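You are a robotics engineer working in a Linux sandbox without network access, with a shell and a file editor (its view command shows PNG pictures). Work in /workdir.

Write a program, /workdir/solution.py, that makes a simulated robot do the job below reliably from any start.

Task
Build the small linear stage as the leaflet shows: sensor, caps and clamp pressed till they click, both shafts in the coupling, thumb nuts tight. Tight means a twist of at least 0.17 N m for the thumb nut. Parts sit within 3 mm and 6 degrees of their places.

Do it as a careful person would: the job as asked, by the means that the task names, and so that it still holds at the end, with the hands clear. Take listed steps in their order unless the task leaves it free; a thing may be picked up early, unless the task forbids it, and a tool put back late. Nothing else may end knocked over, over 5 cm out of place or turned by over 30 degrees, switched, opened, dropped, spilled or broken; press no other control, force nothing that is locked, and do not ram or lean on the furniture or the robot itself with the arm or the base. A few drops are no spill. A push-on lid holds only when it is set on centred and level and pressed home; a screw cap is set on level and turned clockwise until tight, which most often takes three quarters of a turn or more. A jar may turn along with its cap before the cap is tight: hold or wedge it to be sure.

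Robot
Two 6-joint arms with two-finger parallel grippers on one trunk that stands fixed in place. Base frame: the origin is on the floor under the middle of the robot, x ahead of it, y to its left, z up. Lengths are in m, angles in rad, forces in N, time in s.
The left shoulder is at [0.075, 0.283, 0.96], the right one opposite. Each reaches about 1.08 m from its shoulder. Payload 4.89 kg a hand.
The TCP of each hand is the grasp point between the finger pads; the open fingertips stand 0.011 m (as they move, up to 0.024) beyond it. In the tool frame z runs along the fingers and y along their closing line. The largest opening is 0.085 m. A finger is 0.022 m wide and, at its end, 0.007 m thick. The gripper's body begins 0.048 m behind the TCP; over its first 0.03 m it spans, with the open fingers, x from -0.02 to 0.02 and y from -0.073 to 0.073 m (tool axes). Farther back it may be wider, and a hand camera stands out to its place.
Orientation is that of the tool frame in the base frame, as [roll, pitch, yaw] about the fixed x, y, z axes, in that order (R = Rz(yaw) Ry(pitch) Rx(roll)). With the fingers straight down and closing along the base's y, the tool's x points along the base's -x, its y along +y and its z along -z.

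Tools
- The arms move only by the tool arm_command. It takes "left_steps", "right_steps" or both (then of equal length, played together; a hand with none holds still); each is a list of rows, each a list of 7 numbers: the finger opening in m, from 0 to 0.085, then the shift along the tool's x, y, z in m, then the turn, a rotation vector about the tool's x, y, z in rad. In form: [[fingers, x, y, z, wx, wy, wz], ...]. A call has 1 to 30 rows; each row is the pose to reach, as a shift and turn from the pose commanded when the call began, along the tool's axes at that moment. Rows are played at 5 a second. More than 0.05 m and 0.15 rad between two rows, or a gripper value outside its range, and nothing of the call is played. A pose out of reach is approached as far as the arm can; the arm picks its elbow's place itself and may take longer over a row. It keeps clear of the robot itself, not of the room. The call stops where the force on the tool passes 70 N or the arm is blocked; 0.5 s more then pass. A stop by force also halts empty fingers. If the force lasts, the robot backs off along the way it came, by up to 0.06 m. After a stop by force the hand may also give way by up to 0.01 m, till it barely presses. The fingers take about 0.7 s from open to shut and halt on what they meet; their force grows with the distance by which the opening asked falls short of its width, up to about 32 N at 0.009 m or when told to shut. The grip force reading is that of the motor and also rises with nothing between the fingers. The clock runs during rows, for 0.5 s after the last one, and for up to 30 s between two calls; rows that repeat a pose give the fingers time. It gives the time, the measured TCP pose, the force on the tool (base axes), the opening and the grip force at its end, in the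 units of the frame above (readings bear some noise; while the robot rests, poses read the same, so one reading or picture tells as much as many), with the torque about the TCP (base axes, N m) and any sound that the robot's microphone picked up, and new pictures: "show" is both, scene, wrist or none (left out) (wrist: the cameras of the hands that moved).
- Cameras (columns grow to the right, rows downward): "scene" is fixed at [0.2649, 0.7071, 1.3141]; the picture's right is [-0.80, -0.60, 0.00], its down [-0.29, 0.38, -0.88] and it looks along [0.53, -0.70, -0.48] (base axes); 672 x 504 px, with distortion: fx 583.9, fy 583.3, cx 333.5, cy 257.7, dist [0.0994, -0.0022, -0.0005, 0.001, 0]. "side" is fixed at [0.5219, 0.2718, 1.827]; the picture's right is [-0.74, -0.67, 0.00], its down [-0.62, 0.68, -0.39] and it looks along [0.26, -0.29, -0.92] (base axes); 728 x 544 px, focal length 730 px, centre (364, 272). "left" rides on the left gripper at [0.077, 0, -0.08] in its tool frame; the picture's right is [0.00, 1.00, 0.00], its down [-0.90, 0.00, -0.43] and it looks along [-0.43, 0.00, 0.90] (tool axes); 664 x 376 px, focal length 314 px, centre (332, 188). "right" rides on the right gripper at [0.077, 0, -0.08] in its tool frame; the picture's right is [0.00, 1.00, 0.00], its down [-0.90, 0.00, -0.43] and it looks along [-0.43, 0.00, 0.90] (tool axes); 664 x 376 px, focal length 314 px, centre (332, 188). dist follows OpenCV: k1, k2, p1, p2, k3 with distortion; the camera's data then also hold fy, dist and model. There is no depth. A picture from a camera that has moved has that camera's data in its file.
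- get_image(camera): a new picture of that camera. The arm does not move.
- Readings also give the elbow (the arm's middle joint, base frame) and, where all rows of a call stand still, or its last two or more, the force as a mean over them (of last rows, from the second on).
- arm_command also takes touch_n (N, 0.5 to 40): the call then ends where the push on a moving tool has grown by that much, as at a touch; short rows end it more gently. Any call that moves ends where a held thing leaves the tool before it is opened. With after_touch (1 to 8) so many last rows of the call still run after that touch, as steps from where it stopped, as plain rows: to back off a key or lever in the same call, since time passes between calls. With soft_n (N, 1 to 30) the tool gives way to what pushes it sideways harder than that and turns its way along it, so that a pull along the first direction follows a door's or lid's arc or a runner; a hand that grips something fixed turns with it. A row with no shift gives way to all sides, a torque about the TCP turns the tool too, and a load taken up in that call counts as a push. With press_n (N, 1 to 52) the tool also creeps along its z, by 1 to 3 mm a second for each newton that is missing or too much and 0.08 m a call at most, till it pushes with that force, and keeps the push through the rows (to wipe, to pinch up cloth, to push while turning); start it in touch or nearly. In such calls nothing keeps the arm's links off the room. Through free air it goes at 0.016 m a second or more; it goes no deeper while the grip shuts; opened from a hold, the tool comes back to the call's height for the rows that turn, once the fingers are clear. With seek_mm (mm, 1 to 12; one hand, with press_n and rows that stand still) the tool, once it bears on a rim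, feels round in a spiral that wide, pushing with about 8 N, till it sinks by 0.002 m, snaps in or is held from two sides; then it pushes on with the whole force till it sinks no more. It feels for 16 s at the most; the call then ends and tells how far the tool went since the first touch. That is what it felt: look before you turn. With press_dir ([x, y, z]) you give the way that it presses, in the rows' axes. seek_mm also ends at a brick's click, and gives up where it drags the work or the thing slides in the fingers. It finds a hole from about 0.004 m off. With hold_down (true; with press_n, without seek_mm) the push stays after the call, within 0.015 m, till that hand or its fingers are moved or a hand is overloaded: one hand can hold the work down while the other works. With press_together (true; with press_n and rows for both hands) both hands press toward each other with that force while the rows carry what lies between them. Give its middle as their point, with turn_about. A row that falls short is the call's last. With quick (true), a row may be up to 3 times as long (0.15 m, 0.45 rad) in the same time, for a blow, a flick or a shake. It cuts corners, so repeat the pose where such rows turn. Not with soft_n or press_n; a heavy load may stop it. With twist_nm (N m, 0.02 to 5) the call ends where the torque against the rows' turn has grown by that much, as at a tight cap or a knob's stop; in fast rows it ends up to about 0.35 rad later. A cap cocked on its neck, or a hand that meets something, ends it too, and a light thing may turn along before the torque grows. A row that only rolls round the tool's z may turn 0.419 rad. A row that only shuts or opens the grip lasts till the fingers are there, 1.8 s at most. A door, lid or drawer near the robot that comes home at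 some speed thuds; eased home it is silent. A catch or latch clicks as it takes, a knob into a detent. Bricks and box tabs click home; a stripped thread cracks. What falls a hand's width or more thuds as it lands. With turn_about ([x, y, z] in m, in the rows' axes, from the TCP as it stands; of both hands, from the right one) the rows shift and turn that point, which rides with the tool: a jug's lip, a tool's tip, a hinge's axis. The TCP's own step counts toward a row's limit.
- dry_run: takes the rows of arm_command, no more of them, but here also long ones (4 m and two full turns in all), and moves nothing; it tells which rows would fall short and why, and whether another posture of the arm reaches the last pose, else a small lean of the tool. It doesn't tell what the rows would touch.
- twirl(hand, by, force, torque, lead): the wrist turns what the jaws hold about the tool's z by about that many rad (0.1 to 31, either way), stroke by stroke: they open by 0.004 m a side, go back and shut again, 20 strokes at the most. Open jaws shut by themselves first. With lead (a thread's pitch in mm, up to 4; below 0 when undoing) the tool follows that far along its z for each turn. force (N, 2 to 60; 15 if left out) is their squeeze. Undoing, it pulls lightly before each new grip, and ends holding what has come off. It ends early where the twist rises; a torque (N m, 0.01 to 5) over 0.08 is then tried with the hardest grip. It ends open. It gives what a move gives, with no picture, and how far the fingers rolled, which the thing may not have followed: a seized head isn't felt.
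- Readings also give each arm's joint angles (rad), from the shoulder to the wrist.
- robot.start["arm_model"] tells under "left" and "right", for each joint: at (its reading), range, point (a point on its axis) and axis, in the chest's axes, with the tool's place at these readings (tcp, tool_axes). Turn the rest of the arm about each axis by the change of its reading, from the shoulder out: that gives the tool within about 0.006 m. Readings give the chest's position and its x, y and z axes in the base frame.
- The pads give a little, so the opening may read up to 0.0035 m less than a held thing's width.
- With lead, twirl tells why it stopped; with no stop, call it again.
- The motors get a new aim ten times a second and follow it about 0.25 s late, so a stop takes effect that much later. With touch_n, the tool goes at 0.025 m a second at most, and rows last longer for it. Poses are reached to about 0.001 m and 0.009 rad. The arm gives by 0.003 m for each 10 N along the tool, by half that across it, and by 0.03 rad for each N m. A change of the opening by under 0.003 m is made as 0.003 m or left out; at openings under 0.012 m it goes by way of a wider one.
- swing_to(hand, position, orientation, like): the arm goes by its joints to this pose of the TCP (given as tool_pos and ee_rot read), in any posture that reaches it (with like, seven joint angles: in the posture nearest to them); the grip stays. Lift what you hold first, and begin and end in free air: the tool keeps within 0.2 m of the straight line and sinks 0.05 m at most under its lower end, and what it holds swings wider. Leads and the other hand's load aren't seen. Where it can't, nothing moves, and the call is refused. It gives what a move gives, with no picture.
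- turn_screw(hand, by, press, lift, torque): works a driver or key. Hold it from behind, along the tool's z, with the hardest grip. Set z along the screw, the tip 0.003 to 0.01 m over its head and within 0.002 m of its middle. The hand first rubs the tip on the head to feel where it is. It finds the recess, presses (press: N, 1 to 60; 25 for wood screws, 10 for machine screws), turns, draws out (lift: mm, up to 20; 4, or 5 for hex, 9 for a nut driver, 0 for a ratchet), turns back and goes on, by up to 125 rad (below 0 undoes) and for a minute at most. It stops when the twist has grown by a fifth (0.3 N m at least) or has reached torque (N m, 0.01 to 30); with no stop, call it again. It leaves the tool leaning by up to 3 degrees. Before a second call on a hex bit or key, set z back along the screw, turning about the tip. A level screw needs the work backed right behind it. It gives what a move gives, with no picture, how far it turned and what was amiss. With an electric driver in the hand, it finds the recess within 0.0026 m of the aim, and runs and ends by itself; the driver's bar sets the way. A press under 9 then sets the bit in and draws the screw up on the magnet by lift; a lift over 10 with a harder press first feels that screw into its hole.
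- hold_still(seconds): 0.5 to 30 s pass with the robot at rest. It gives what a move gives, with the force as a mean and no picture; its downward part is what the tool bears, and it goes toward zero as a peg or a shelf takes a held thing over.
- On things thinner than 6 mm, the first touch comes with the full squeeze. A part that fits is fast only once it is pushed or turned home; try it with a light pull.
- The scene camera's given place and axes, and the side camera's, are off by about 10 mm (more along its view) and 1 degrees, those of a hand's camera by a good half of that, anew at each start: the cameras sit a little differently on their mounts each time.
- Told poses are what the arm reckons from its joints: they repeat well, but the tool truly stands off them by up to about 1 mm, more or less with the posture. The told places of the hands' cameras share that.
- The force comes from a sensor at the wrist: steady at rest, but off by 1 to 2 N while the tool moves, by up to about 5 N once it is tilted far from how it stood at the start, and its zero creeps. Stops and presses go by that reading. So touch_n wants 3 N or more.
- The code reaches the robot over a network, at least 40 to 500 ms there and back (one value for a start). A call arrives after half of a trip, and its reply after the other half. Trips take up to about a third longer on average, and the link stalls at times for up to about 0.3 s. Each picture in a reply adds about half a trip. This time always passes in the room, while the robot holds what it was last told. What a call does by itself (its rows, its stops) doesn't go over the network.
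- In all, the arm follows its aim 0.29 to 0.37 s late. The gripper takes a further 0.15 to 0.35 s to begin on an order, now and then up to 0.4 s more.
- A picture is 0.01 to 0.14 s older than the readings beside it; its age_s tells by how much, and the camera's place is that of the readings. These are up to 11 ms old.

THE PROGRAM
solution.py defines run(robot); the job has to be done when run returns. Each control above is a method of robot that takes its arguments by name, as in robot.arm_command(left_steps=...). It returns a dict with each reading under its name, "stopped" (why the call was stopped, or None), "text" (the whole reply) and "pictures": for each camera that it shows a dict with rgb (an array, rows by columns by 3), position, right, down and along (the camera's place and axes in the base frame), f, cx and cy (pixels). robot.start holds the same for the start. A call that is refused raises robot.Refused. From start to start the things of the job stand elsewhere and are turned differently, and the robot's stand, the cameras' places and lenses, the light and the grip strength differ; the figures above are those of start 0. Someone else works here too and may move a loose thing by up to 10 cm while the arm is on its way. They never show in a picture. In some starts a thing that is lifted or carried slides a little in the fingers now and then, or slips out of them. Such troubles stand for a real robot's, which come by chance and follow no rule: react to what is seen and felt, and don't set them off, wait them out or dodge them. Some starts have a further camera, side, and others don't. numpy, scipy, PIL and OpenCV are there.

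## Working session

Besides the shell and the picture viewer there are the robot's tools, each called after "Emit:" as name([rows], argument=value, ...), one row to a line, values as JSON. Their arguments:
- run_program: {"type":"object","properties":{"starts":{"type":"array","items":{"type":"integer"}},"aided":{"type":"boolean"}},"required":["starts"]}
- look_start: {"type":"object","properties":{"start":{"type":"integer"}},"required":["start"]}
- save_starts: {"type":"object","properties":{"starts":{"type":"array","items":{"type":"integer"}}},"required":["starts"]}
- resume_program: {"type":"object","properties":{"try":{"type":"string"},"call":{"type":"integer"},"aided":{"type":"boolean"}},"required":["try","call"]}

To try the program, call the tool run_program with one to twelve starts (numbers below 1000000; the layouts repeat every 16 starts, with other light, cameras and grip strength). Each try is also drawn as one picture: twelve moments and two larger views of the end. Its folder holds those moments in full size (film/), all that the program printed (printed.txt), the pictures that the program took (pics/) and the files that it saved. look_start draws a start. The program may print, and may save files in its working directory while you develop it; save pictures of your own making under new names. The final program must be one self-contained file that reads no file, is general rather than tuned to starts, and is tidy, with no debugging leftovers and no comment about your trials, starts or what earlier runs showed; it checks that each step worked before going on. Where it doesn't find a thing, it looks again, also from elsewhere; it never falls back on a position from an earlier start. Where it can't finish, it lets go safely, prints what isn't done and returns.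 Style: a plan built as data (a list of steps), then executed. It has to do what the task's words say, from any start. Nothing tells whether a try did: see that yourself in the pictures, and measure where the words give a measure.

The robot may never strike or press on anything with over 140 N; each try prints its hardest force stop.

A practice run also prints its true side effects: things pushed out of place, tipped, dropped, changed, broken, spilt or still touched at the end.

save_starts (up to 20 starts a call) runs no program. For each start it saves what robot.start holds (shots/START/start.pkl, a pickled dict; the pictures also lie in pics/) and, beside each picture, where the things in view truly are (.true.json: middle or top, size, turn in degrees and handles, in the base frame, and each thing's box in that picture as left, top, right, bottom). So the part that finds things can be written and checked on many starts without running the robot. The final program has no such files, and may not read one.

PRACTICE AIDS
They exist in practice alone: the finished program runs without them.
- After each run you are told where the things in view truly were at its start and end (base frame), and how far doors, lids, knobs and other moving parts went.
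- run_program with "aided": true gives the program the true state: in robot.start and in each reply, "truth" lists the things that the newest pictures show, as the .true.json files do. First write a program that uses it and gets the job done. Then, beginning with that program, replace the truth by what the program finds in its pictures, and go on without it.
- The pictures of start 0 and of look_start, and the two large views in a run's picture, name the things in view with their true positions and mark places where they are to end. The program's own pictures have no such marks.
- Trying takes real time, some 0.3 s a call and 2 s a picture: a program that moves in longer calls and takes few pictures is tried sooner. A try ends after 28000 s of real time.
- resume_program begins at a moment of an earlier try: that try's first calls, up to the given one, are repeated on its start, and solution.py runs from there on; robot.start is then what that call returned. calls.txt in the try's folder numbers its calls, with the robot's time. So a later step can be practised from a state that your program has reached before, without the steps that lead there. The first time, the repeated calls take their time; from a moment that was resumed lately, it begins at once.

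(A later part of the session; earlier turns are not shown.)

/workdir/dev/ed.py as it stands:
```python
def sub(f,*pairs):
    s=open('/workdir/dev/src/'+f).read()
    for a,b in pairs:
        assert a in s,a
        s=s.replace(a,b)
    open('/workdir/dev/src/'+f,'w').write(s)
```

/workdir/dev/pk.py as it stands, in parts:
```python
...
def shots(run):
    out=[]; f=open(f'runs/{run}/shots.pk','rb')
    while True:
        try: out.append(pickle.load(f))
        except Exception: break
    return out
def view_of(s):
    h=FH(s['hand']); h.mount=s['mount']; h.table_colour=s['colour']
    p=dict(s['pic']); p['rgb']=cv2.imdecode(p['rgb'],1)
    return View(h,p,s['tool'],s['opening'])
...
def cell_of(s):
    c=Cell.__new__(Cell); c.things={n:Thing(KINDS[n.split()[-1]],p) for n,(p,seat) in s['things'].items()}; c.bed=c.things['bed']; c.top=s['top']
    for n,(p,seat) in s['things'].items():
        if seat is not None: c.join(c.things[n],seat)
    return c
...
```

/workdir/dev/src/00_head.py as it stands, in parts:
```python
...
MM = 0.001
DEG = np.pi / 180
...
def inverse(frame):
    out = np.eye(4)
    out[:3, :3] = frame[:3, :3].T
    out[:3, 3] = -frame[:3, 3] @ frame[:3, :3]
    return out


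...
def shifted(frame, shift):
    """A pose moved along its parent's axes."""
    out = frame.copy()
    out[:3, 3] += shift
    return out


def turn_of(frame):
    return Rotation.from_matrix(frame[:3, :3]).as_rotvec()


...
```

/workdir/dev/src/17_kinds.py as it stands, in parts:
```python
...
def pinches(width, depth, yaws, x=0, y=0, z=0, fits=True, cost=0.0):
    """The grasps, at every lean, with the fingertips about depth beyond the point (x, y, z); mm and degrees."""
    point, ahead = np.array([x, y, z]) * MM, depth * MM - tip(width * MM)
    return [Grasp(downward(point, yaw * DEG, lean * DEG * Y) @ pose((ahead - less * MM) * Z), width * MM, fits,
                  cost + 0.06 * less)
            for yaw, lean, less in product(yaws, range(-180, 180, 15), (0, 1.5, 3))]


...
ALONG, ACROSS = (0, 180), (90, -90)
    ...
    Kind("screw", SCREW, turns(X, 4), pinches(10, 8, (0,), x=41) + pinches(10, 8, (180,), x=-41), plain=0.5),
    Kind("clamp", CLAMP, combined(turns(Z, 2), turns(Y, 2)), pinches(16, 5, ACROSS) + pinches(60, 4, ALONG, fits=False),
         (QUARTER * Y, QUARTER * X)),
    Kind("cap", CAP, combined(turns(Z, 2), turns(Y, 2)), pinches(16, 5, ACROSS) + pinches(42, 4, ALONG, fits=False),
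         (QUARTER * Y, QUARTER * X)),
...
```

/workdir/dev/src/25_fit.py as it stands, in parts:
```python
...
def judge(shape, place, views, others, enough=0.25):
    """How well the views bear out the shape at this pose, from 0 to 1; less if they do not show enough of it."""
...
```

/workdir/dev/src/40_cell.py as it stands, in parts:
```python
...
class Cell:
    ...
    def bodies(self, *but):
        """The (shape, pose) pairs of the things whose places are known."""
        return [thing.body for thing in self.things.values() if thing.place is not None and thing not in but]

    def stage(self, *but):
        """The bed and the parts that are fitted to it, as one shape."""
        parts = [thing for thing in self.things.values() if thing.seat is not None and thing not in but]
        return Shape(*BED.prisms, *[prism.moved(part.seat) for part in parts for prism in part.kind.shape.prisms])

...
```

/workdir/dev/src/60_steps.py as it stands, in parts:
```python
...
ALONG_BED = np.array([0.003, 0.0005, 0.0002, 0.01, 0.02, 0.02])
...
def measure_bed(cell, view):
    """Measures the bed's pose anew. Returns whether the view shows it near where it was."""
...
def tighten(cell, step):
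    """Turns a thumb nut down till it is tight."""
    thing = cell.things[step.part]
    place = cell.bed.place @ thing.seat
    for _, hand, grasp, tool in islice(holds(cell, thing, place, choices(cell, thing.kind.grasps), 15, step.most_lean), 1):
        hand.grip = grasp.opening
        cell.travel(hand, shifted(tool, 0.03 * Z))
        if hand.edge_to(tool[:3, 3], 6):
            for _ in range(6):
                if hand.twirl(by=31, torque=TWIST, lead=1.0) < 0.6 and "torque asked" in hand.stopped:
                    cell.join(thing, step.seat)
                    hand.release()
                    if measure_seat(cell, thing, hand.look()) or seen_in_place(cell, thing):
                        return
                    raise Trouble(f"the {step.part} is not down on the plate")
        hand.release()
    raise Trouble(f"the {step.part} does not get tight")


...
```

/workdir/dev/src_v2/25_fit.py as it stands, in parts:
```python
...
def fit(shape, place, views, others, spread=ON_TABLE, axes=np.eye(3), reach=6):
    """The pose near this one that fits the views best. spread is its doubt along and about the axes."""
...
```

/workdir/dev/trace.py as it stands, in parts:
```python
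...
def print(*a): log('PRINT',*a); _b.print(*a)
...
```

```bash
cd /workdir && for f in kin.py tum.py trace.py mk.sh sum.py lg.sh pk.py ed.py res.py; do echo "#### $f"; cat dev/$f; done; ls runs | tr '\n' ' '
```

```text
#### kin.py
# kinematic dry run of the whole plan with perfect sight: kin.py FIRST LAST [jitter_m]
import sys,json,glob,collections; A=sys.argv[1:]; sys.argv=['x']
exec(open('dev/data.py').read())
def layout(st):
    d=pickle.load(open(glob.glob(f'runs/00[45]_start{16+st%16}/shots.pkl')[0],'rb')); out=[]
    for f in glob.glob(f'shots/{st%16}/pics/*.true.json'):
        j=json.load(open(f)); 
        for t in (j if isinstance(j,list) else j['things']):
            if t['name'] in TK and not any(o['name']==t['name'] and np.linalg.norm(np.subtract(o['centre'],t['centre']))<.01 for o in out): out.append(t)
    for s in d['shots']:
        for t in s['truth']:
            n=sum(o['name']==t['name'] for o in out)
            if t['name'] in TK and n<(2 if TK[t['name']] in('cap','nut') else 1) and not any(o['name']==t['name'] and np.linalg.norm(np.subtract(o['centre'],t['centre']))<.01 for o in out): out.append(t)
    return out
class Fake:
    Refused=KeyError
    def __init__(s,st): s.start=pickle.load(open(f'shots/{st%16}/start.pkl','rb')); s.arm_command=s.twirl=None
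class V: pass
def look(h): v=V(); h.mount=FH('').mount; v.hand=h; return v
STAT=collections.Counter()
def play(h,poses,**o):
    for p in poses:
        if h.arm.posture(p)[1]<0.004: STAT['beyond reach']+=1
    STAT['rows']+=len(poses); h.aim=h.tool=poses[-1]
    if o and h.load: h.aim=h.tool=poses[-1]
    h.opening=h.grip or h.expect
    if h.load: h.load.place=h.tool@h.held
    h.heard='snap'; return False
Hand.look=look; Hand.play=play
def twirl(h,**k): h.stopped='the twist at the wrist rose to the torque asked for'; h.grip=h.opening=.032; h.aim=h.tool=shifted(h.tool,-.0055*Z); return 0
Hand.twirl=twirl
fit=lambda s,p,*a,**k:p; judge=lambda *a:.9; best_way_round=lambda k,p,*a:(.9,p); Cell.review=lambda *a:None
measure_load=lambda *a:None; holds_fast=lambda h:True
def lower(h,place,f):
    up=.006*(h.load.kind.name=='nut' and place[2,3]>.8)
    h.play([shifted(h.aim,(place[2,3]+up-h.load.place[2,3])*Z)]); return up
_th=take_hold
def take_hold(c,t,hold):
    _,h,g,tool=hold; h.expect=g.width; LOG.append(f"{t.kind.name[:4]}{h.name[0].upper()}{round(lean_of(tool)/DEG)}{'' if g.fits else '*'}"+(f"[askew {g.cost/5/DEG:.0f} cant {np.arcsin(tool[2,1])/DEG:.0f}]" if g.slack else '')); _th(c,t,hold)
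def make(st,jit):
    c=Cell(Fake(st),[s.part for s in PLAN]); L=layout(st); rng=np.random.default_rng(st)
    for n,t in c.things.items():
        o=next(o for o in L if TK[o['name']]==t.kind.name); L.remove(o); p=true_pose(o)
        t.place=shifted(p,(t.kind.resting(floor=t.kind.floor)[2,3]-p[2,3])*Z)
    x0=min(0.6,min(t.place[0,3] for t in c.things.values())-.04); y0=c.bed.place[1,3]
    c.top=np.array([x0,y0-.6]),np.array([x0+.6,y0+.6])
    if jit and st>=16:
        for n,t in c.things.items():
            if n in('leaflet','rest') or rng.random()<(.6 if n in('bed','plate','coupling') else .2): continue
            for _ in range(30):
                a=rng.uniform(0,7); p=nudged(t.place,np.r_[rng.uniform(.3,1)*jit*np.array([np.cos(a),np.sin(a),0]),0,0,rng.uniform(-.3,.3) if n=='bed' else rng.uniform(-3,3)])
                p[2,3]=t.kind.resting()[2,3]; P=carry(p,t.kind.shape.corners)
                if P[:,0].min()>x0 and p[0,3]<1.1 and not any(touches((t.kind.shape,p),b,.012) for b in c.bodies(t)): t.place=p; break
    return c
if A:
  for st in range(int(A[0]),int(A[1])):
    c=make(st,float(A[2]) if len(A)>2 else 0); LOG=[]; t0=time.process_time(); STAT.clear()
    try:
        for h in c.hands: c.look_round(h)
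    except Trouble as e: LOG.append(f'!!survey {e}')
    for s in PLAN:
        try: s.action(c,s)
        except Trouble as e:
            t=c.things[s.part]
            LOG.append(f'\n   !!{s.action.__name__} {s.part} {None if t.place is None else (t.place[:3,3]*1000).round()}: {e}\n   ')
            for h in c.hands: h.load=None; h.aim=h.tool=h.home; h.grip=h.opening=OPEN
            c.join(t,s.seat)
    bad=any('!!' in l for l in LOG) or STAT['beyond reach']
    if bad or len(A)<4: print(st,(c.bed.place[:2,3]*1000).round(),round(turn_of(c.bed.place)[2]/DEG),' '.join(l for l in LOG if len(A)<4 or '!!' in l),dict(STAT),round(time.process_time()-t0),'s',flush=True)
#### tum.py
# tumbled parts, kinematically: tum.py layout
import sys; B=sys.argv[1:]; sys.argv=['x']
exec(open('dev/kin.py').read())
c=make(int(B[0]),0); rng=np.random.default_rng(1)
for s in PLAN:
    t=c.things[s.part]
    if t.seat is not None: continue
    p0=t.place
    for turn in t.kind.tumbles*('second' not in s.part):
        c.separate(t); t.place=pose(p0[:3,3]*(1,1,0),rng.uniform(0,7)*Z)@t.kind.resting(turn); LOG=[]; t0=time.process_time()
        try: s.action(c,s)
        except Trouble as e: LOG.append(f'!!{e}')
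        for h in c.hands: h.load=None; h.aim=h.tool=h.home; h.grip=h.opening=OPEN
        print(turn/DEG,*LOG,round(time.process_time()-t0),flush=True)
    c.join(t,s.seat)
#### trace.py

# ======================= DEV TRACE
import builtins as _b, pickle as _pk, re as _re, time as _t, traceback as _tb, sys as _sys
_log=open('log.txt','w'); _shots=open('shots.pk','wb')
def log(*a): _b.print(*a,file=_log,flush=True)
def print(*a): log('PRINT',*a); _b.print(*a)
np.set_printoptions(suppress=True,linewidth=220,precision=1)
_TK={'stage bed':'bed','small carriage':'carriage','lead screw':'screw','stepper motor':'motor','shaft coupling':'coupling','stage plate':'plate','limit sensor':'sensor','bearing cap':'cap','motor clamp':'clamp','thumb nut':'nut','parts rest':'rest','leaflet':'leaflet'}
def _tp(t):
    n=t['name']; T=pose(t['centre'],t['yaw']*DEG*Z)
    return T@pose({'stage bed':(0,0,-.038),'small carriage':(0,0,-.0265),'lead screw':(.003,0,0),'stepper motor':(-.008,0,0),'parts rest':(0,0,-.008),'leaflet':(0,0,-.133)}.get(n,(0,0,0)))
def _p(T): return 'None' if T is None else f'{T[:3,3]*1000}{turn_of(T)/DEG}'
class _W:
    t=0; cell=None; truth=None; n=0; pic=0
    def __init__(s,r): s.r=r; s.start=r.start; s.Refused=r.Refused
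    def __getattr__(s,n):
        def f(**k):
            o=getattr(s.r,n)(**k); _W.n+=1; _W.o=o; _W.t=o.get('time_s') or _W.t
            if o.get('truth'): _W.truth=o['truth']
            opt={a:b for a,b in k.items() if 'steps' not in a}
            if n!='get_image' and (opt or o['stopped'] or o.get('heard')):
                h=k.get('hand') or ('left' if 'left_steps' in k else 'right')
                ex={a:o[a] for a in o if not _re.match(r'(left|right|chest|time_s|truth|text|stopped|pictures)',a)}
                st=o['stopped'] and _re.sub(r'\((left|right) hand\): the force on the tool changed.*','touch',o['stopped'])
                if st or ex or opt.get('touch_n') not in (6,7): log('      #',_W.n,h[0],opt,'F',o[h+'_wrist_force'],'M',o[h+'_moment'],'w',o[h+'_grip_width'],st,ex or '')
            return o
        return f
def _tr(thing):
    c=[t for t in _W.truth or [] if _TK[t['name']]==thing.kind.name]
    if not c or thing.place is None: return ''
    t=min(c,key=lambda t:gap(_tp(t),thing.place)[0]); b=[_tp(t) for t in _W.truth if t['name']=='stage bed']
    return f" | true err {(thing.place[:3,3]-_tp(t)[:3,3])*1000} tilt {t['tilt']}"+(f" on bed {carry(inverse(b[0]),_tp(t)[:3,3])*1000}" if b and thing.kind.name!='bed' else '')
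def _wrap(owner,name,after=None,before=None):
    g=globals(); f=getattr(owner,name) if owner else g.get(name)
    if f is None: return
    def w(*a,**k):
        if before: before(*a,**k)
        r=f(*a,**k)
        if after: after(r,*a,**k)
        return r
    setattr(owner,name,w) if owner else g.__setitem__(name,w)
def _look(v,h):
    p=dict(_W.o['pictures'][h.name]); p['rgb']=cv2.imencode('.png',p['rgb'])[1]; c=_W.cell
    _pk.dump(dict(hand=h.name,pic=p,tool=v.tool,opening=v.opening,truth=_W.o.get('truth'),mount=h.mount,colour=h.table_colour,call=_W.n,tag=_sys._getframe(2).f_code.co_name,
        things=c and {n:(h.tool@h.held if t is h.load else t.place,t.seat) for n,t in c.things.items()},load=c and [n for n,t in c.things.items() if t is h.load],top=c and c.top,hands=c and [{k:getattr(x,k) for k in ('mount','table_colour','grip','taken','held','aim','tool','opening')} for x in c.hands]),_shots); _shots.flush(); v.n=_W.pic; _W.pic+=1
_J=[0]
def _rel(T): return _p(inverse(_W.cell.bed.place)@T)
_wrap(Hand,'look',_look)
_wrap(None,'judge',lambda r,*a:_J.__setitem__(0,round(float(r),2)))
_wrap(Cell,'survey',lambda r,c:log('survey',*[_p(inverse(pose((.077,0,-.08),-np.arcsin(.431)*Y)@pose(turn=QUARTER*Z))@h.mount) for h in c.hands],'missing',[n for n,t in c.things.items() if t.place is None],'bed',_p(c.bed.place)),lambda c:setattr(_W,'cell',c))
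_wrap(Cell,'spot',lambda r,c,t,v,within=2:len(v)<7 and log('   spot',t.kind.name,r,_p(t.place),'pics',[x.n for x in v],_tr(t)))
_wrap(Cell,'inspect',lambda r,c,t,*a:log('   inspect',t.kind.name,r,_p(t.place),'pic',_W.pic-1,_tr(t)))
_wrap(None,'plan_grasp',lambda r,*a:log('   grasp',r[0].hand.name,'w',r[0].grasp.width,'cost',round(r[0].grasp.cost,2),'lean',round(lean_of(r[0].tool)/DEG),'roll',round(r[0].hand.arm.posture(r[0].tool)[2]/DEG),'spare',round(r[0].hand.arm.posture(r[0].tool)[1]*1000),'stop',r[1] is not None and f'{r[1][:3,3]*1000} {round(lean_of(r[1])/DEG)}'))
_wrap(None,'draw_bed_nearer',lambda r,c,s:log('   DRAWN bed',_p(c.bed.place)),lambda c,s:log('   DRAW bed',_p(c.bed.place)))
_wrap(None,'held_in_place',lambda r,c,h,s:log('   held_in_place',r,_rel(h.load.place),'spare',round(h.arm.posture(h.tool)[1]*1000)))
_H=[0]
_wrap(None,'measure_load',lambda r,c,h,v:log('   load pic',v.n,'score',_J[0],'d',(h.held[:3,3]-h.taken[:3,3])*1000,turn_of(h.held@inverse(h.taken))/DEG,'w',h.opening,_tr(h.load)))
_wrap(None,'measure_bed',lambda r,c,v:log('   bed',r,_J[0],'d',_p(inverse(_H[0])@c.bed.place),_tr(c.bed)),lambda c,v:_H.__setitem__(0,c.bed.place))
_wrap(Hand,'push',lambda r,h,*a,**k:h.load and (r or a[1]!=7) and log('      at',_rel(h.load.place)))
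def _onbed():
    b=[_tp(t) for t in _W.truth or [] if t['name']=='stage bed']
    if not b: return ''
    o=[(_TK[t['name']],carry(inverse(b[0]),_tp(t)[:3,3])*1000) for t in _W.truth]
    return ' '.join(f'{n}{p}' for n,p in o if n in('carriage','screw','coupling','motor','plate','nut') and abs(p[1])<40 and abs(p[0])<171)
_wrap(None,'measure_seat',lambda r,c,t,v:log('   SEATED',t.kind.name,r,_J[0],t.seat[:3,3]*1000,'pic',v.n,'|',_onbed()))
_wrap(Hand,'twirl',lambda r,h,**k:log('      twirled to',_rel(h.tool),'roll',round(h.arm.posture(h.tool)[2]/DEG)))
_wrap(None,'see_through',None,lambda c,s,*a:log('STEP',s.action.__name__,s.part,'call',_W.n,'t',_W.t,'cpu',round(_t.process_time())))
_wrap(Trouble,'__init__',lambda r,s,m:log('TROUBLE',m[:150],'score',_J[0],'pic',_W.pic-1,'call',_W.n))
_run=run
def run(robot):
    try: _run(_W(robot))
    except Exception: log(_tb.format_exc()); _b.print('EXC',_tb.format_exc().splitlines()[-1])
    log('END cpu',round(_t.process_time()),'calls',_W.n,'pics',_W.pic)
#### mk.sh
cd /workdir; cat dev/src/*.py dev/trace.py $1 > solution.py; python3 -c "compile(open('solution.py').read(),'s','exec')"
#### sum.py
import sys,glob,re,collections
for f in sorted(glob.glob(f'runs/{sys.argv[1]}*/log.txt')):
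    L=open(f).read().splitlines(); out=[]; steps=[]
    for l in L:
        m=re.match(r'STEP (\w+) (.*) call (\d+)',l)
        if m: steps.append([m[1][:5]+' '+m[2],int(m[3]),collections.Counter()])
        if l.startswith('TROUBLE') and steps: steps[-1][2][re.sub(r' score.*','',l[8:]).replace('the ','')[:60]]+=1
        if steps and re.search(r'SEATED \w+ False|held_in_place False|inspect \w+ False',l): steps[-1][2][l.split()[0]+'-']+=1
        m=re.search(r"'heard': '([^']*)'",l)
        if m and m[1]!='snap' and steps: steps[-1][2]['HEARD '+m[1]]+=1
    end=re.search(r'calls (\d+)',L[-1]); ends=[s[1] for s in steps[1:]]+[int(end[1]) if end else 0]
    print(f.split('/')[1],'OK' if any('is built' in l for l in L) else 'FAILED',L[-1][4:],'|',' | '.join(f"{n} {e-c}"+(' '+'; '.join(f'{k} x{v}' for k,v in t.items()) if t else '') for (n,c,t),e in zip(steps,ends) if t or e-c>42))
#### lg.sh
# lg.sh RUN FROM TO : compact log between two patterns
sed -n "/$2/,/${3:-ZZZZ}/p" /workdir/runs/$1/log.txt | sed -E "s/ M \[[^]]*\]//; s/\{'touch_n': ([0-9]+)\}/t\1/; s/stopped in row/row/; s/  +/ /g; s/\[ /[/g; s/ \]/]/g; s/true err/err/" | cut -c1-${W:-150}
#### pk.py
import pickle
exec(open('dev/data.py').read())
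def shots(run):
    out=[]; f=open(f'runs/{run}/shots.pk','rb')
    while True:
        try: out.append(pickle.load(f))
        except Exception: break
    return out
def view_of(s):
    h=FH(s['hand']); h.mount=s['mount']; h.table_colour=s['colour']
    p=dict(s['pic']); p['rgb']=cv2.imdecode(p['rgb'],1)
    return View(h,p,s['tool'],s['opening'])
def bodies_of(s,*but):
    c=cell_of(s); return c.bodies(*[c.things[n] for n in but])
def cell_of(s):
    c=Cell.__new__(Cell); c.things={n:Thing(KINDS[n.split()[-1]],p) for n,(p,seat) in s['things'].items()}; c.bed=c.things['bed']; c.top=s['top']
    for n,(p,seat) in s['things'].items():
        if seat is not None: c.join(c.things[n],seat)
    return c
if __name__=='__main__' and len(sys.argv)>2:
    ims=[]; shots=lru_cache(shots)
    raw='raw' in sys.argv
    for i in sys.argv[2:]:
        if i=='raw': continue
        s=shots(sys.argv[1]+(i.split(':')[0] if ':' in i else ''))[int(i.split(':')[-1])]; v=view_of(s); ims.append(draw(v,[] if raw else bodies_of(s),2))
        cv2.putText(ims[-1],f"{i} {s['tag']} call {s['call']}",(10,30),0,1,(0,255,255),2)
    c=1 if len(ims)==1 else 2
    mont(ims,'dev/m1.png',c,1328 if c==1 else 800,752 if c==1 else 453)
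#### ed.py
def sub(f,*pairs):
    s=open('/workdir/dev/src/'+f).read()
    for a,b in pairs:
        assert a in s,a
        s=s.replace(a,b)
    open('/workdir/dev/src/'+f,'w').write(s)
#### res.py
# usage: res.py RUN PIC FIRST_STEP [extra.py]  -> builds a solution.py that goes on from that picture; prints the call to resume at
import sys,base64,os; A=sys.argv[1:]; sys.argv=['x']
exec(open('dev/pk.py').read())
s=shots(A[0])[int(A[1])]; print('call',s['call'],s['tag'],s['load'])
st={k:s[k] for k in('things','load','top','hands','hand')}
open('/tmp/res_extra.py','w').write(f'''
import base64 as _64
def _restore(c):
    s=_pk.loads(_64.b64decode({base64.b64encode(pickle.dumps(st))!r})); _W.cell=c; c.top=s['top']
    for n,(p,seat) in s['things'].items():
        c.things[n].place=p
        if seat is not None: c.join(c.things[n],seat)
    for h,d in zip(c.hands,s['hands']):
        h.__dict__.update(d)
        if s['load'] and h.name==s['hand']: h.load=c.things[s['load'][0]]
Cell.survey=_restore
_parts=[s.part for s in PLAN]; _init=Cell.__init__
Cell.__init__=lambda c,r,p:_init(c,r,_parts)
_PLAN=PLAN; PLAN=PLAN[{A[2]}]
_fetch=fetch
def fetch(c,t,*a): return next((h for h in c.hands if h.load is t),None) or _fetch(c,t,*a)
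_ch=clear_hands; _first=[1]
def clear_hands(c):
    if _first: return _first.pop()
    _ch(c)
'''+(open(A[3]).read() if len(A)>3 else ''))
os.system('sh dev/mk.sh /tmp/res_extra.py')
002_start0 003_start12 004_start16 004_start17 004_start18 004_start19 005_start20 005_start21 005_start22 005_start23 005_start24 005_start25 005_start26 005_start27 005_start28 005_start29 005_start30 005_start31 006_start0 007_start0 008_start3 009_start3 010_start0 010_start1 010_start2 010_start3 011_start2 011_start4 012_start6 013_start0 014_start32 014_start34 014_start36 014_start37 014_start38 014_start40 014_start41 014_start42 014_start44 014_start45 014_start46 014_start47 
```

```bash
cd /workdir && export OMP_NUM_THREADS=1 && sed -i 's/judge=lambda \*a:.9/judge=lambda *a,**k:.9/' dev/kin.py && sed -i "s/_wrap(None,'judge',lambda r,\*a:/_wrap(None,'judge',lambda r,*a,**k:/" dev/trace.py && (timeout 500 python3 dev/tum.py 3 > /tmp/t3.txt 2>&1 & timeout 500 python3 dev/tum.py 13 > /tmp/t13.txt 2>&1; wait); cat /tmp/t3.txt /tmp/t13.txt
```

```text
[90.  0.  0.] sensR45* sensR0 6
[ 0. 90.  0.] sensR0 sensR45* sensR0 6
[180.   0.   0.] sensR45* sensR30* sensR0 7
[90.  0.  0.] carrR45 carrR0 5
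[ 0. 90.  0.] carrL45 carrL0 5
[ 0. 90.  0.] capL0* capL0* capL0* capL0* capL0* !!the cap could not be taken the right way 10
[90.  0.  0.] capR45 capL0 5
[ 0. 90.  0.] coupL45 coupL0 7
[ -0. -90.  -0.] motoL60 motoL0 2
[ 0. 90.  0.] clamR7*[askew 7 cant 7] clamR30* clamL0 5
[90.  0.  0.] clamR15 clamR45 clamL0 5
[ 0. 90.  0.] nutR30 nutR0 2
[  0. 180.   0.] nutR30* nutR30 nutR0 3
[90.  0.  0.] sensR45* sensR0 5
[ 0. 90.  0.] sensR45* sensR0 5
[180.   0.   0.] sensR45* sensR30* sensR0 6
[90.  0.  0.] carrR15 carrR0 4
[ 0. 90.  0.] carrR45 carrR0 4
[ 0. 90.  0.] capR0* capR0* capR0* capR0* capR0* !!the cap could not be taken the right way 6
[90.  0.  0.] capR45 capR0 4
[ 0. 90.  0.] coupL45 coupL0 6
[ -0. -90.  -0.] motoL60 motoL0 3
[ 0. 90.  0.] clamL15* clamL30* clamL0 5
[90.  0.  0.] clamL15 clamL45 clamL0 5
[ 0. 90.  0.] nutR30 nutR0 2
[  0. 180.   0.] nutR30* nutR30 nutR0 3
```

```bash
cd /workdir && W=200 sh dev/lg.sh 014_start46 'STEP true_up carriage' | head -120
```

```text
STEP true_up carriage call 199 t 414.1 cpu 52
 bed True 0.77 d [-0.7 0.5 -0.9][-0. 0.5 -0.1] | err [0.2 -0.3 -0.3] tilt 0
 SEATED carriage True 0.87 [54.5 0. 20.7] pic 57 | carriage[55.2 0.2 20.5] screw[55.2 0.4 46.] coupling[-63.2 0.5 45.] motor[-116.4 0.4 46.]
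STEP set_on plate call 202 t 423.1 cpu 52
 inspect plate True [968.4 170. 760.4][0.2 0.1 112.6] pic 58 | err [0.4 -0. -0.6] tilt 0 on bed [-355.5 193.7 21.]
 grasp left w 0.058 cost 0.0 lean 15 roll -63 spare 22 stop [705.9 80. 760.3] 15
 load pic 60 score 0.93 d [-0.1 -0. -0.] [-0.1 -0.2 0.] w 0.058 | err [-0.2 -0.7 -0.] tilt 0 on bed [-288.2 -70.1 36.]
 # 215 l t4 F [-1.1, 0.2, 0.9] w 0.058 row 10 touch 
 at [-288.7 -70.2 5.8][0. -0.3 84.8]
 inspect plate True [709.8 80.2 744.4][-0. 0. -0.1] pic 61 | err [-0.2 0.2 -0.6] tilt 0 on bed [-288.3 -71.1 5.]
 grasp right w 0.058 cost 0.0 lean 0 roll -28 spare 107 stop False
 load pic 63 score 0.91 d [-0.4 -0. 0.5] [0.1 -0. -0.1] w 0.058 | err [-0.7 -0.4 -0.8] tilt 0 on bed [54.2 0.3 105.]
 bed True 0.75 d [-0.4 -0.1 -0.2][0.1 0. -0.] | err [0.1 0.1 -0.5] tilt 0
 load pic 64 score 0.64 d [-0.4 0. 0.5] [0. -0.1 -0.1] w 0.058 | err [-0.8 -0.2 -0.9] tilt 0 on bed [54.2 0.3 84.]
 bed True 0.64 d [-0.2 -0.1 0.1][-0. -0.1 0.] | err [-0. 0.3 -0.4] tilt 0
 # 232 r t4 F [0.3, -0.2, -0.7] w 0.058 row 8 touch 
 at [54.2 -0.9 77.2][-0. 0.2 -0.3]
 # 233 r t8 F [0.6, 0.2, 1.1] w 0.058 row 15 touch 
 at [54.2 -0.8 62.1][-0. -0.1 -0.3]
 bed True 0.69 d [0.1 0.3 -0.1][0. -0.1 -0.] | err [0.3 0.2 -0.5] tilt 0
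 load pic 65 score 0.58 d [-0.4 0. 0.4] [0.1 -0. -0.1] w 0.058 | err [0.2 0.2 -1.2] tilt 0 on bed [54.1 -0.7 63.]
 held_in_place True [54.2 -0.7 62.3][-0. 0.2 -0.3] spare 154
 bed True 0.73 d [-0.1 -0.2 -0.2][0.2 0. 0.] | err [0.1 0.3 -0.7] tilt 0
 SEATED plate True 0.93 [54.1 0. 62.7] pic 66 | carriage[54.2 0.3 20.5] screw[55.2 0.4 46.] coupling[-63.2 0.5 45.] motor[-116.4 0.4 46.] plate[54.1 -0.7 63.]
STEP start_thread first nut call 237 t 496.7 cpu 56
 inspect nut True [697.7 -435.7 748.5][-0. -0. 0.4] pic 67 | err [-0.3 0.3 -0.5] tilt 0 on bed [224.7 -128.1 9.]
 grasp right w 0.022 cost 0.0 lean 0 roll -1 spare 291 stop False
 load pic 69 score 0.76 d [0. -0. -0.2] [-0. -0.4 0.] w 0.022 | err [-0.4 0.2 -0.9] tilt 0 on bed [36.4 -20.2 110.]
 bed True 0.78 d [0.3 -0.1 0.2][-0.1 -0. -0.1] | err [-0. 0. -0.5] tilt 0
 load pic 70 score 0.77 d [-0. -0. -0.3] [-0. -0.5 -0.] w 0.022 | err [0. 0.4 -0.2] tilt 0 on bed [36.4 -20.2 88.]
 bed True 0.74 d [-0.2 0.2 -0.][0. 0. -0.] | err [0.2 0.2 -0.5] tilt 0
 # 251 r t4 F [0.3, -0.2, 1.3] w 0.022 row 6 touch 
 at [36.4 -19.7 82.5][-0.2 0.1 89.9]
 # 252 r {'twist_nm': 0.1} F [0.9, 0.2, 0.8] w 0.022 None 
 # 253 r t4 F [0.4, -0.1, -0.4] w 0.022 row 6 touch 
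 at [35.9 -20.2 82.][0.2 -0. -66.]
 # 254 r t5 F [0.6, 0.5, -2.4] w 0.022 row 8 touch 
 at [36. -20.1 82.3][0.2 -0. -66.]
STEP tighten first nut call 256 t 534.2 cpu 57
 # 259 r {'hand': 'right', 'force': 20, 'by': 31, 'torque': 0.25, 'lead': 1.0} F [0.6, 0.6, 0.7] w 0.0328 None {'fingers rolled': 18.326, 'strokes': 7}
 twirled to [35.3 -19.8 99.3][-97.5 -151.1 -0.8] roll -154
 # 260 r {'hand': 'right', 'force': 20, 'by': 31, 'torque': 0.25, 'lead': 1.0} F [0.5, 0.8, 0.1] w 0.0324 the twist at the wrist rose to the torque asked for {'fingers rolled': 14.713, 'strokes': 7}
 twirled to [35.2 -20.5 95.9][-14. 179.2 0.9] roll -80
 # 261 r {'hand': 'right', 'force': 20, 'by': 31, 'torque': 0.25, 'lead': 1.0} F [0.7, 0.7, 0.6] w 0.0328 the twist at the wrist rose to the torque asked for {'fingers rolled': 0.017, 'strokes': 2}
 twirled to [35.1 -20.4 95.9][-5.2 179.6 0.7] roll -86
 bed True 0.78 d [-0.1 -0.1 -0.2][-0.1 0. 0.1] | err [0.1 0.3 -0.7] tilt 0
 SEATED nut True 0.7 [36.1 -20. 77.] pic 71 | carriage[54.2 0.3 20.5] screw[54.2 0.5 46.] coupling[-64.2 0.6 45.] motor[-116.4 0.4 46.] plate[53.1 -0.6 63.] nut[36.4 -20.2 77.]
STEP true_up plate call 264 t 691.8 cpu 58
 bed True 0.79 d [0.1 0.1 0.1][-0. -0. -0.1] | err [0.2 0.2 -0.5] tilt 0
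 SEATED plate False 0.55 [54. 0. 62.7] pic 72 | carriage[54.2 0.3 20.5] screw[54.2 0.5 46.] coupling[-64.2 0.6 45.] motor[-116.4 0.4 46.] plate[53.1 -0.6 63.] nut[36.4 -20.2 77.]
 bed True 0.75 d [0.4 -0.1 0.3][0.1 0.1 0.1] | err [0.2 -0.2 -0.2] tilt 0
 SEATED plate True 0.78 [53.9 0. 62.7] pic 73 | carriage[54.2 0.3 20.5] screw[54.2 0.5 46.] coupling[-64.2 0.6 45.] motor[-116.4 0.4 46.] plate[53.1 -0.6 63.] nut[36.4 -20.2 77.]
STEP start_thread second nut call 268 t 701.2 cpu 59
 inspect nut True [976.5 -492.2 748.2][-0. -0. 14.1] pic 74 | err [-0.5 -0.2 -0.8] tilt 0 on bed [304.8 145. 9.]
 grasp right w 0.022 cost 0.0 lean 15 roll -3 spare 71 stop [825.5 -478.8 769.3] 15
 load pic 76 score 0.79 d [-0.4 0. 0.] [0.1 0. -0.] w 0.0216 | err [-0.4 -0.2 -1.2] tilt 1 on bed [280.1 0.6 40.]
 # 280 r t4 F [0.4, 1.2, 0.8] w 0.0216 row 11 touch 
 at [279.6 -0.9 8.8][-0.5 0.3 70.]
 inspect nut True [829.6 -479.8 749.1][0. -0. -14.7] pic 77 | err [-0.4 0.2 0.1] tilt 0 on bed [280. -0.4 9.]
 grasp right w 0.022 cost 0.0 lean 0 roll 0 spare 155 stop False
 load pic 79 score 0.76 d [0.2 -0. 0.2] [0. -0.3 -0.] w 0.0216 | err [-1.4 0.1 0.4] tilt 0 on bed [72.1 20.8 108.]
 bed True 0.75 d [-0.5 -0.2 -0.5][-0.1 -0.1 -0.] | err [-0. 0.3 -0.8] tilt 0
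 load pic 80 score 0.69 d [0.3 -0. 0.2] [-0. -0.2 -0.] w 0.0216 | err [-0.9 0.5 0.7] tilt 0 on bed [72.1 20.8 86.]
 bed True 0.76 d [0.1 0. 0.3][-0. -0. -0.] | err [0. 0.2 -0.5] tilt 0
 load pic 81 score 0.68 d [0.3 0. 0.2] [-0. -0.2 -0.] w 0.0216 | err [-0.8 0.5 0.2] tilt 0 on bed [72.1 20.8 88.]
 bed True 0.75 d [0.1 0. -0.2][0. -0. 0.] | err [0.1 0. -0.7] tilt 0
 # 298 r t4 F [0.5, 0.8, 0.8] w 0.0216 row 7 touch 
 at [72.6 20.3 83.][-0.2 -0.1 89.7]
 # 299 r {'twist_nm': 0.1} F [2.4, -0.9, 0.8] w 0.0216 None 
 # 300 r t4 F [0.3, 0.3, -1.3] w 0.0216 row 9 touch 
 at [72.3 19.9 82.9][-0.1 -0.3 -68.9]
 # 301 r t5 F [-0.5, 0.9, -2.3] w 0.0216 row 8 touch 
 at [72. 20. 83.3][0.1 -0.4 -68.8]
STEP tighten second nut call 303 t 765.6 cpu 62
 # 306 r {'hand': 'right', 'force': 20, 'by': 31, 'torque': 0.25, 'lead': 1.0} F [0.4, 0.8, 0.7] w 0.0324 None {'fingers rolled': 18.326, 'strokes': 7}
 twirled to [74. 20.6 101.7][-101.8 -148.4 1.9] roll -155
 # 307 r {'hand': 'right', 'force': 20, 'by': 31, 'torque': 0.25, 'lead': 1.0} F [-0.1, 1.0, 0.5] w 0.0324 the twist at the wrist rose to the torque asked for {'fingers rolled': 14.731, 'strokes': 7}
 twirled to [75. 21. 98.6][31.3 -176.9 0.2] roll -66
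 # 308 r {'hand': 'right', 'force': 20, 'by': 31, 'torque': 0.25, 'lead': 1.0} F [0.3, 0.6, 0.7] w 0.0328 the twist at the wrist rose to the torque asked for {'fingers rolled': 0.0, 'strokes': 2}
 twirled to [75.1 20.9 98.7][22.7 -178.3 0.2] roll -71
 bed True 0.71 d [1.6 -0.2 -0.4][0. 0.5 0.1] | err [0. -1.5 -1.1] tilt 0
 SEATED nut True 0.72 [72.3 20. 77.] pic 82 | carriage[56.2 0.1 20.5] screw[56.2 0.4 46.] coupling[-63.2 0.5 45.] motor[-116.4 0.4 46.] plate[56.2 0.1 63.] nut[74.1 20.6 77.] nut[38.5 -19.4 77.]
STEP true_up plate call 311 t 922.2 cpu 63
 bed True 0.71 d [-1.4 0.2 0.8][-0. 0.1 0.1] | err [0.1 -0.1 -0.2] tilt 0
 SEATED plate False 0.52 [54. 0. 62.7] pic 83 | carriage[56.2 0.1 20.5] screw[56.2 0.4 46.] coupling[-63.2 0.5 45.] motor[-116.4 0.4 46.] plate[56.2 0.1 63.] nut[74.1 20.6 77.] nut[38.5 -19.4 77.]
 bed True 0.71 d [-0.2 0.6 -0.6][-0. 0.2 -0.] | err [0.7 0.1 -0.8] tilt 0
 SEATED plate True 0.82 [55.2 0. 62.7] pic 84 | carriage[56.2 0.1 20.5] screw[56.2 0.4 46.] coupling[-63.2 0.5 45.] motor[-116.4 0.4 46.] plate[56.2 0.1 63.] nut[74.1 20.6 77.] nut[38.5 -19.4 77.]
STEP true_up coupling call 315 t 931.4 cpu 65
 bed True 0.68 d [-0.1 -0.8 0.9][-0. -0.5 -0.1] | err [-0.2 0.1 0.] tilt 0
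 SEATED coupling True 0.74 [-63.4 0. 46.] pic 85 | carriage[56.2 0.1 20.5] screw[56.2 0.4 46.] coupling[-63.2 0.5 45.] motor[-116.4 0.4 46.] plate[56.2 0.1 63.] nut[74.1 20.6 77.] nut[38.5 -19.4 77.]
PRINT The linear stage is built.
END cpu 65 calls 319 pics 86
```

```bash
cd /workdir && export OMP_NUM_THREADS=1 && cat > /tmp/e.py <<'EOF'
exec(open('dev/ed.py').read())
sub('17_kinds.py',('pinches(60, 4, ALONG, fits=False)','pinches(60, 0, ALONG, fits=False)'),('pinches(42, 4, ALONG, fits=False)','pinches(42, 0, ALONG, fits=False)'))
sub('60_steps.py',('lead=1.0) < 0.6 and','lead=1.0) < 1.3 and'))
EOF
python3 /tmp/e.py; cat > /tmp/p1.py <<'EOF'
import sys; sys.argv=['x']
exec(open('dev/pk.py').read())
for run,i in (('014_start46',72),('014_start46',83),('014_start36',80),('014_start45',87)):
    s=shots(run)[i]; c=cell_of(s); v=view_of(s); t=c.things['plate']
    measure_bed(c,v); bed=c.bed.place; shape=t.kind.shape
    others=[(c.stage(t),bed),*c.bodies(c.bed)]
    for x in (0,-4,4):
        p=fit(shape,bed@shifted(t.seat,x*MM*X),[v],others,ALONG_BED,bed[:3,:3])
        r=inverse(bed)@p
        print(run,i,x,round(judge(shape,p,[v],others),2),(r[:3,3]*1000).round(1),(turn_of(r)/DEG).round(1))
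EOF
python3 /tmp/p1.py; python3 dev/pk.py 014_start 46:72 46:73 36:80 45:87
```

```text
014_start46 72 0 0.54 [53.3 -2.4 62.7] [2.4 0.1 1.3]
014_start46 72 -4 0.54 [53.3 -2.4 62.7] [2.4 0.1 1.3]
014_start46 72 4 0.55 [53.3 -2.3 62.7] [2.5 0.3 1.2]
014_start46 83 0 0.51 [54.8 -2.6 62.6] [2.  0.2 1.2]
014_start46 83 -4 0.51 [54.8 -2.6 62.6] [2.  0.2 1.1]
014_start46 83 4 0.52 [54.9 -2.6 62.6] [2.  0.2 1.2]
014_start36 80 0 0.51 [54.3 -2.3 62.6] [ 1.5  2.  -0.8]
014_start36 80 -4 0.51 [54.3 -2.3 62.6] [ 1.5  1.9 -0.8]
014_start36 80 4 0.52 [54.3 -2.3 62.6] [ 1.5  2.  -0.8]
014_start45 87 0 0.53 [54.5 -2.6 62.6] [1.7 1.  0.4]
014_start45 87 -4 0.53 [54.5 -2.6 62.6] [1.7 1.  0.4]
014_start45 87 4 0.53 [54.5 -2.6 62.6] [1.7 1.  0.4]
```

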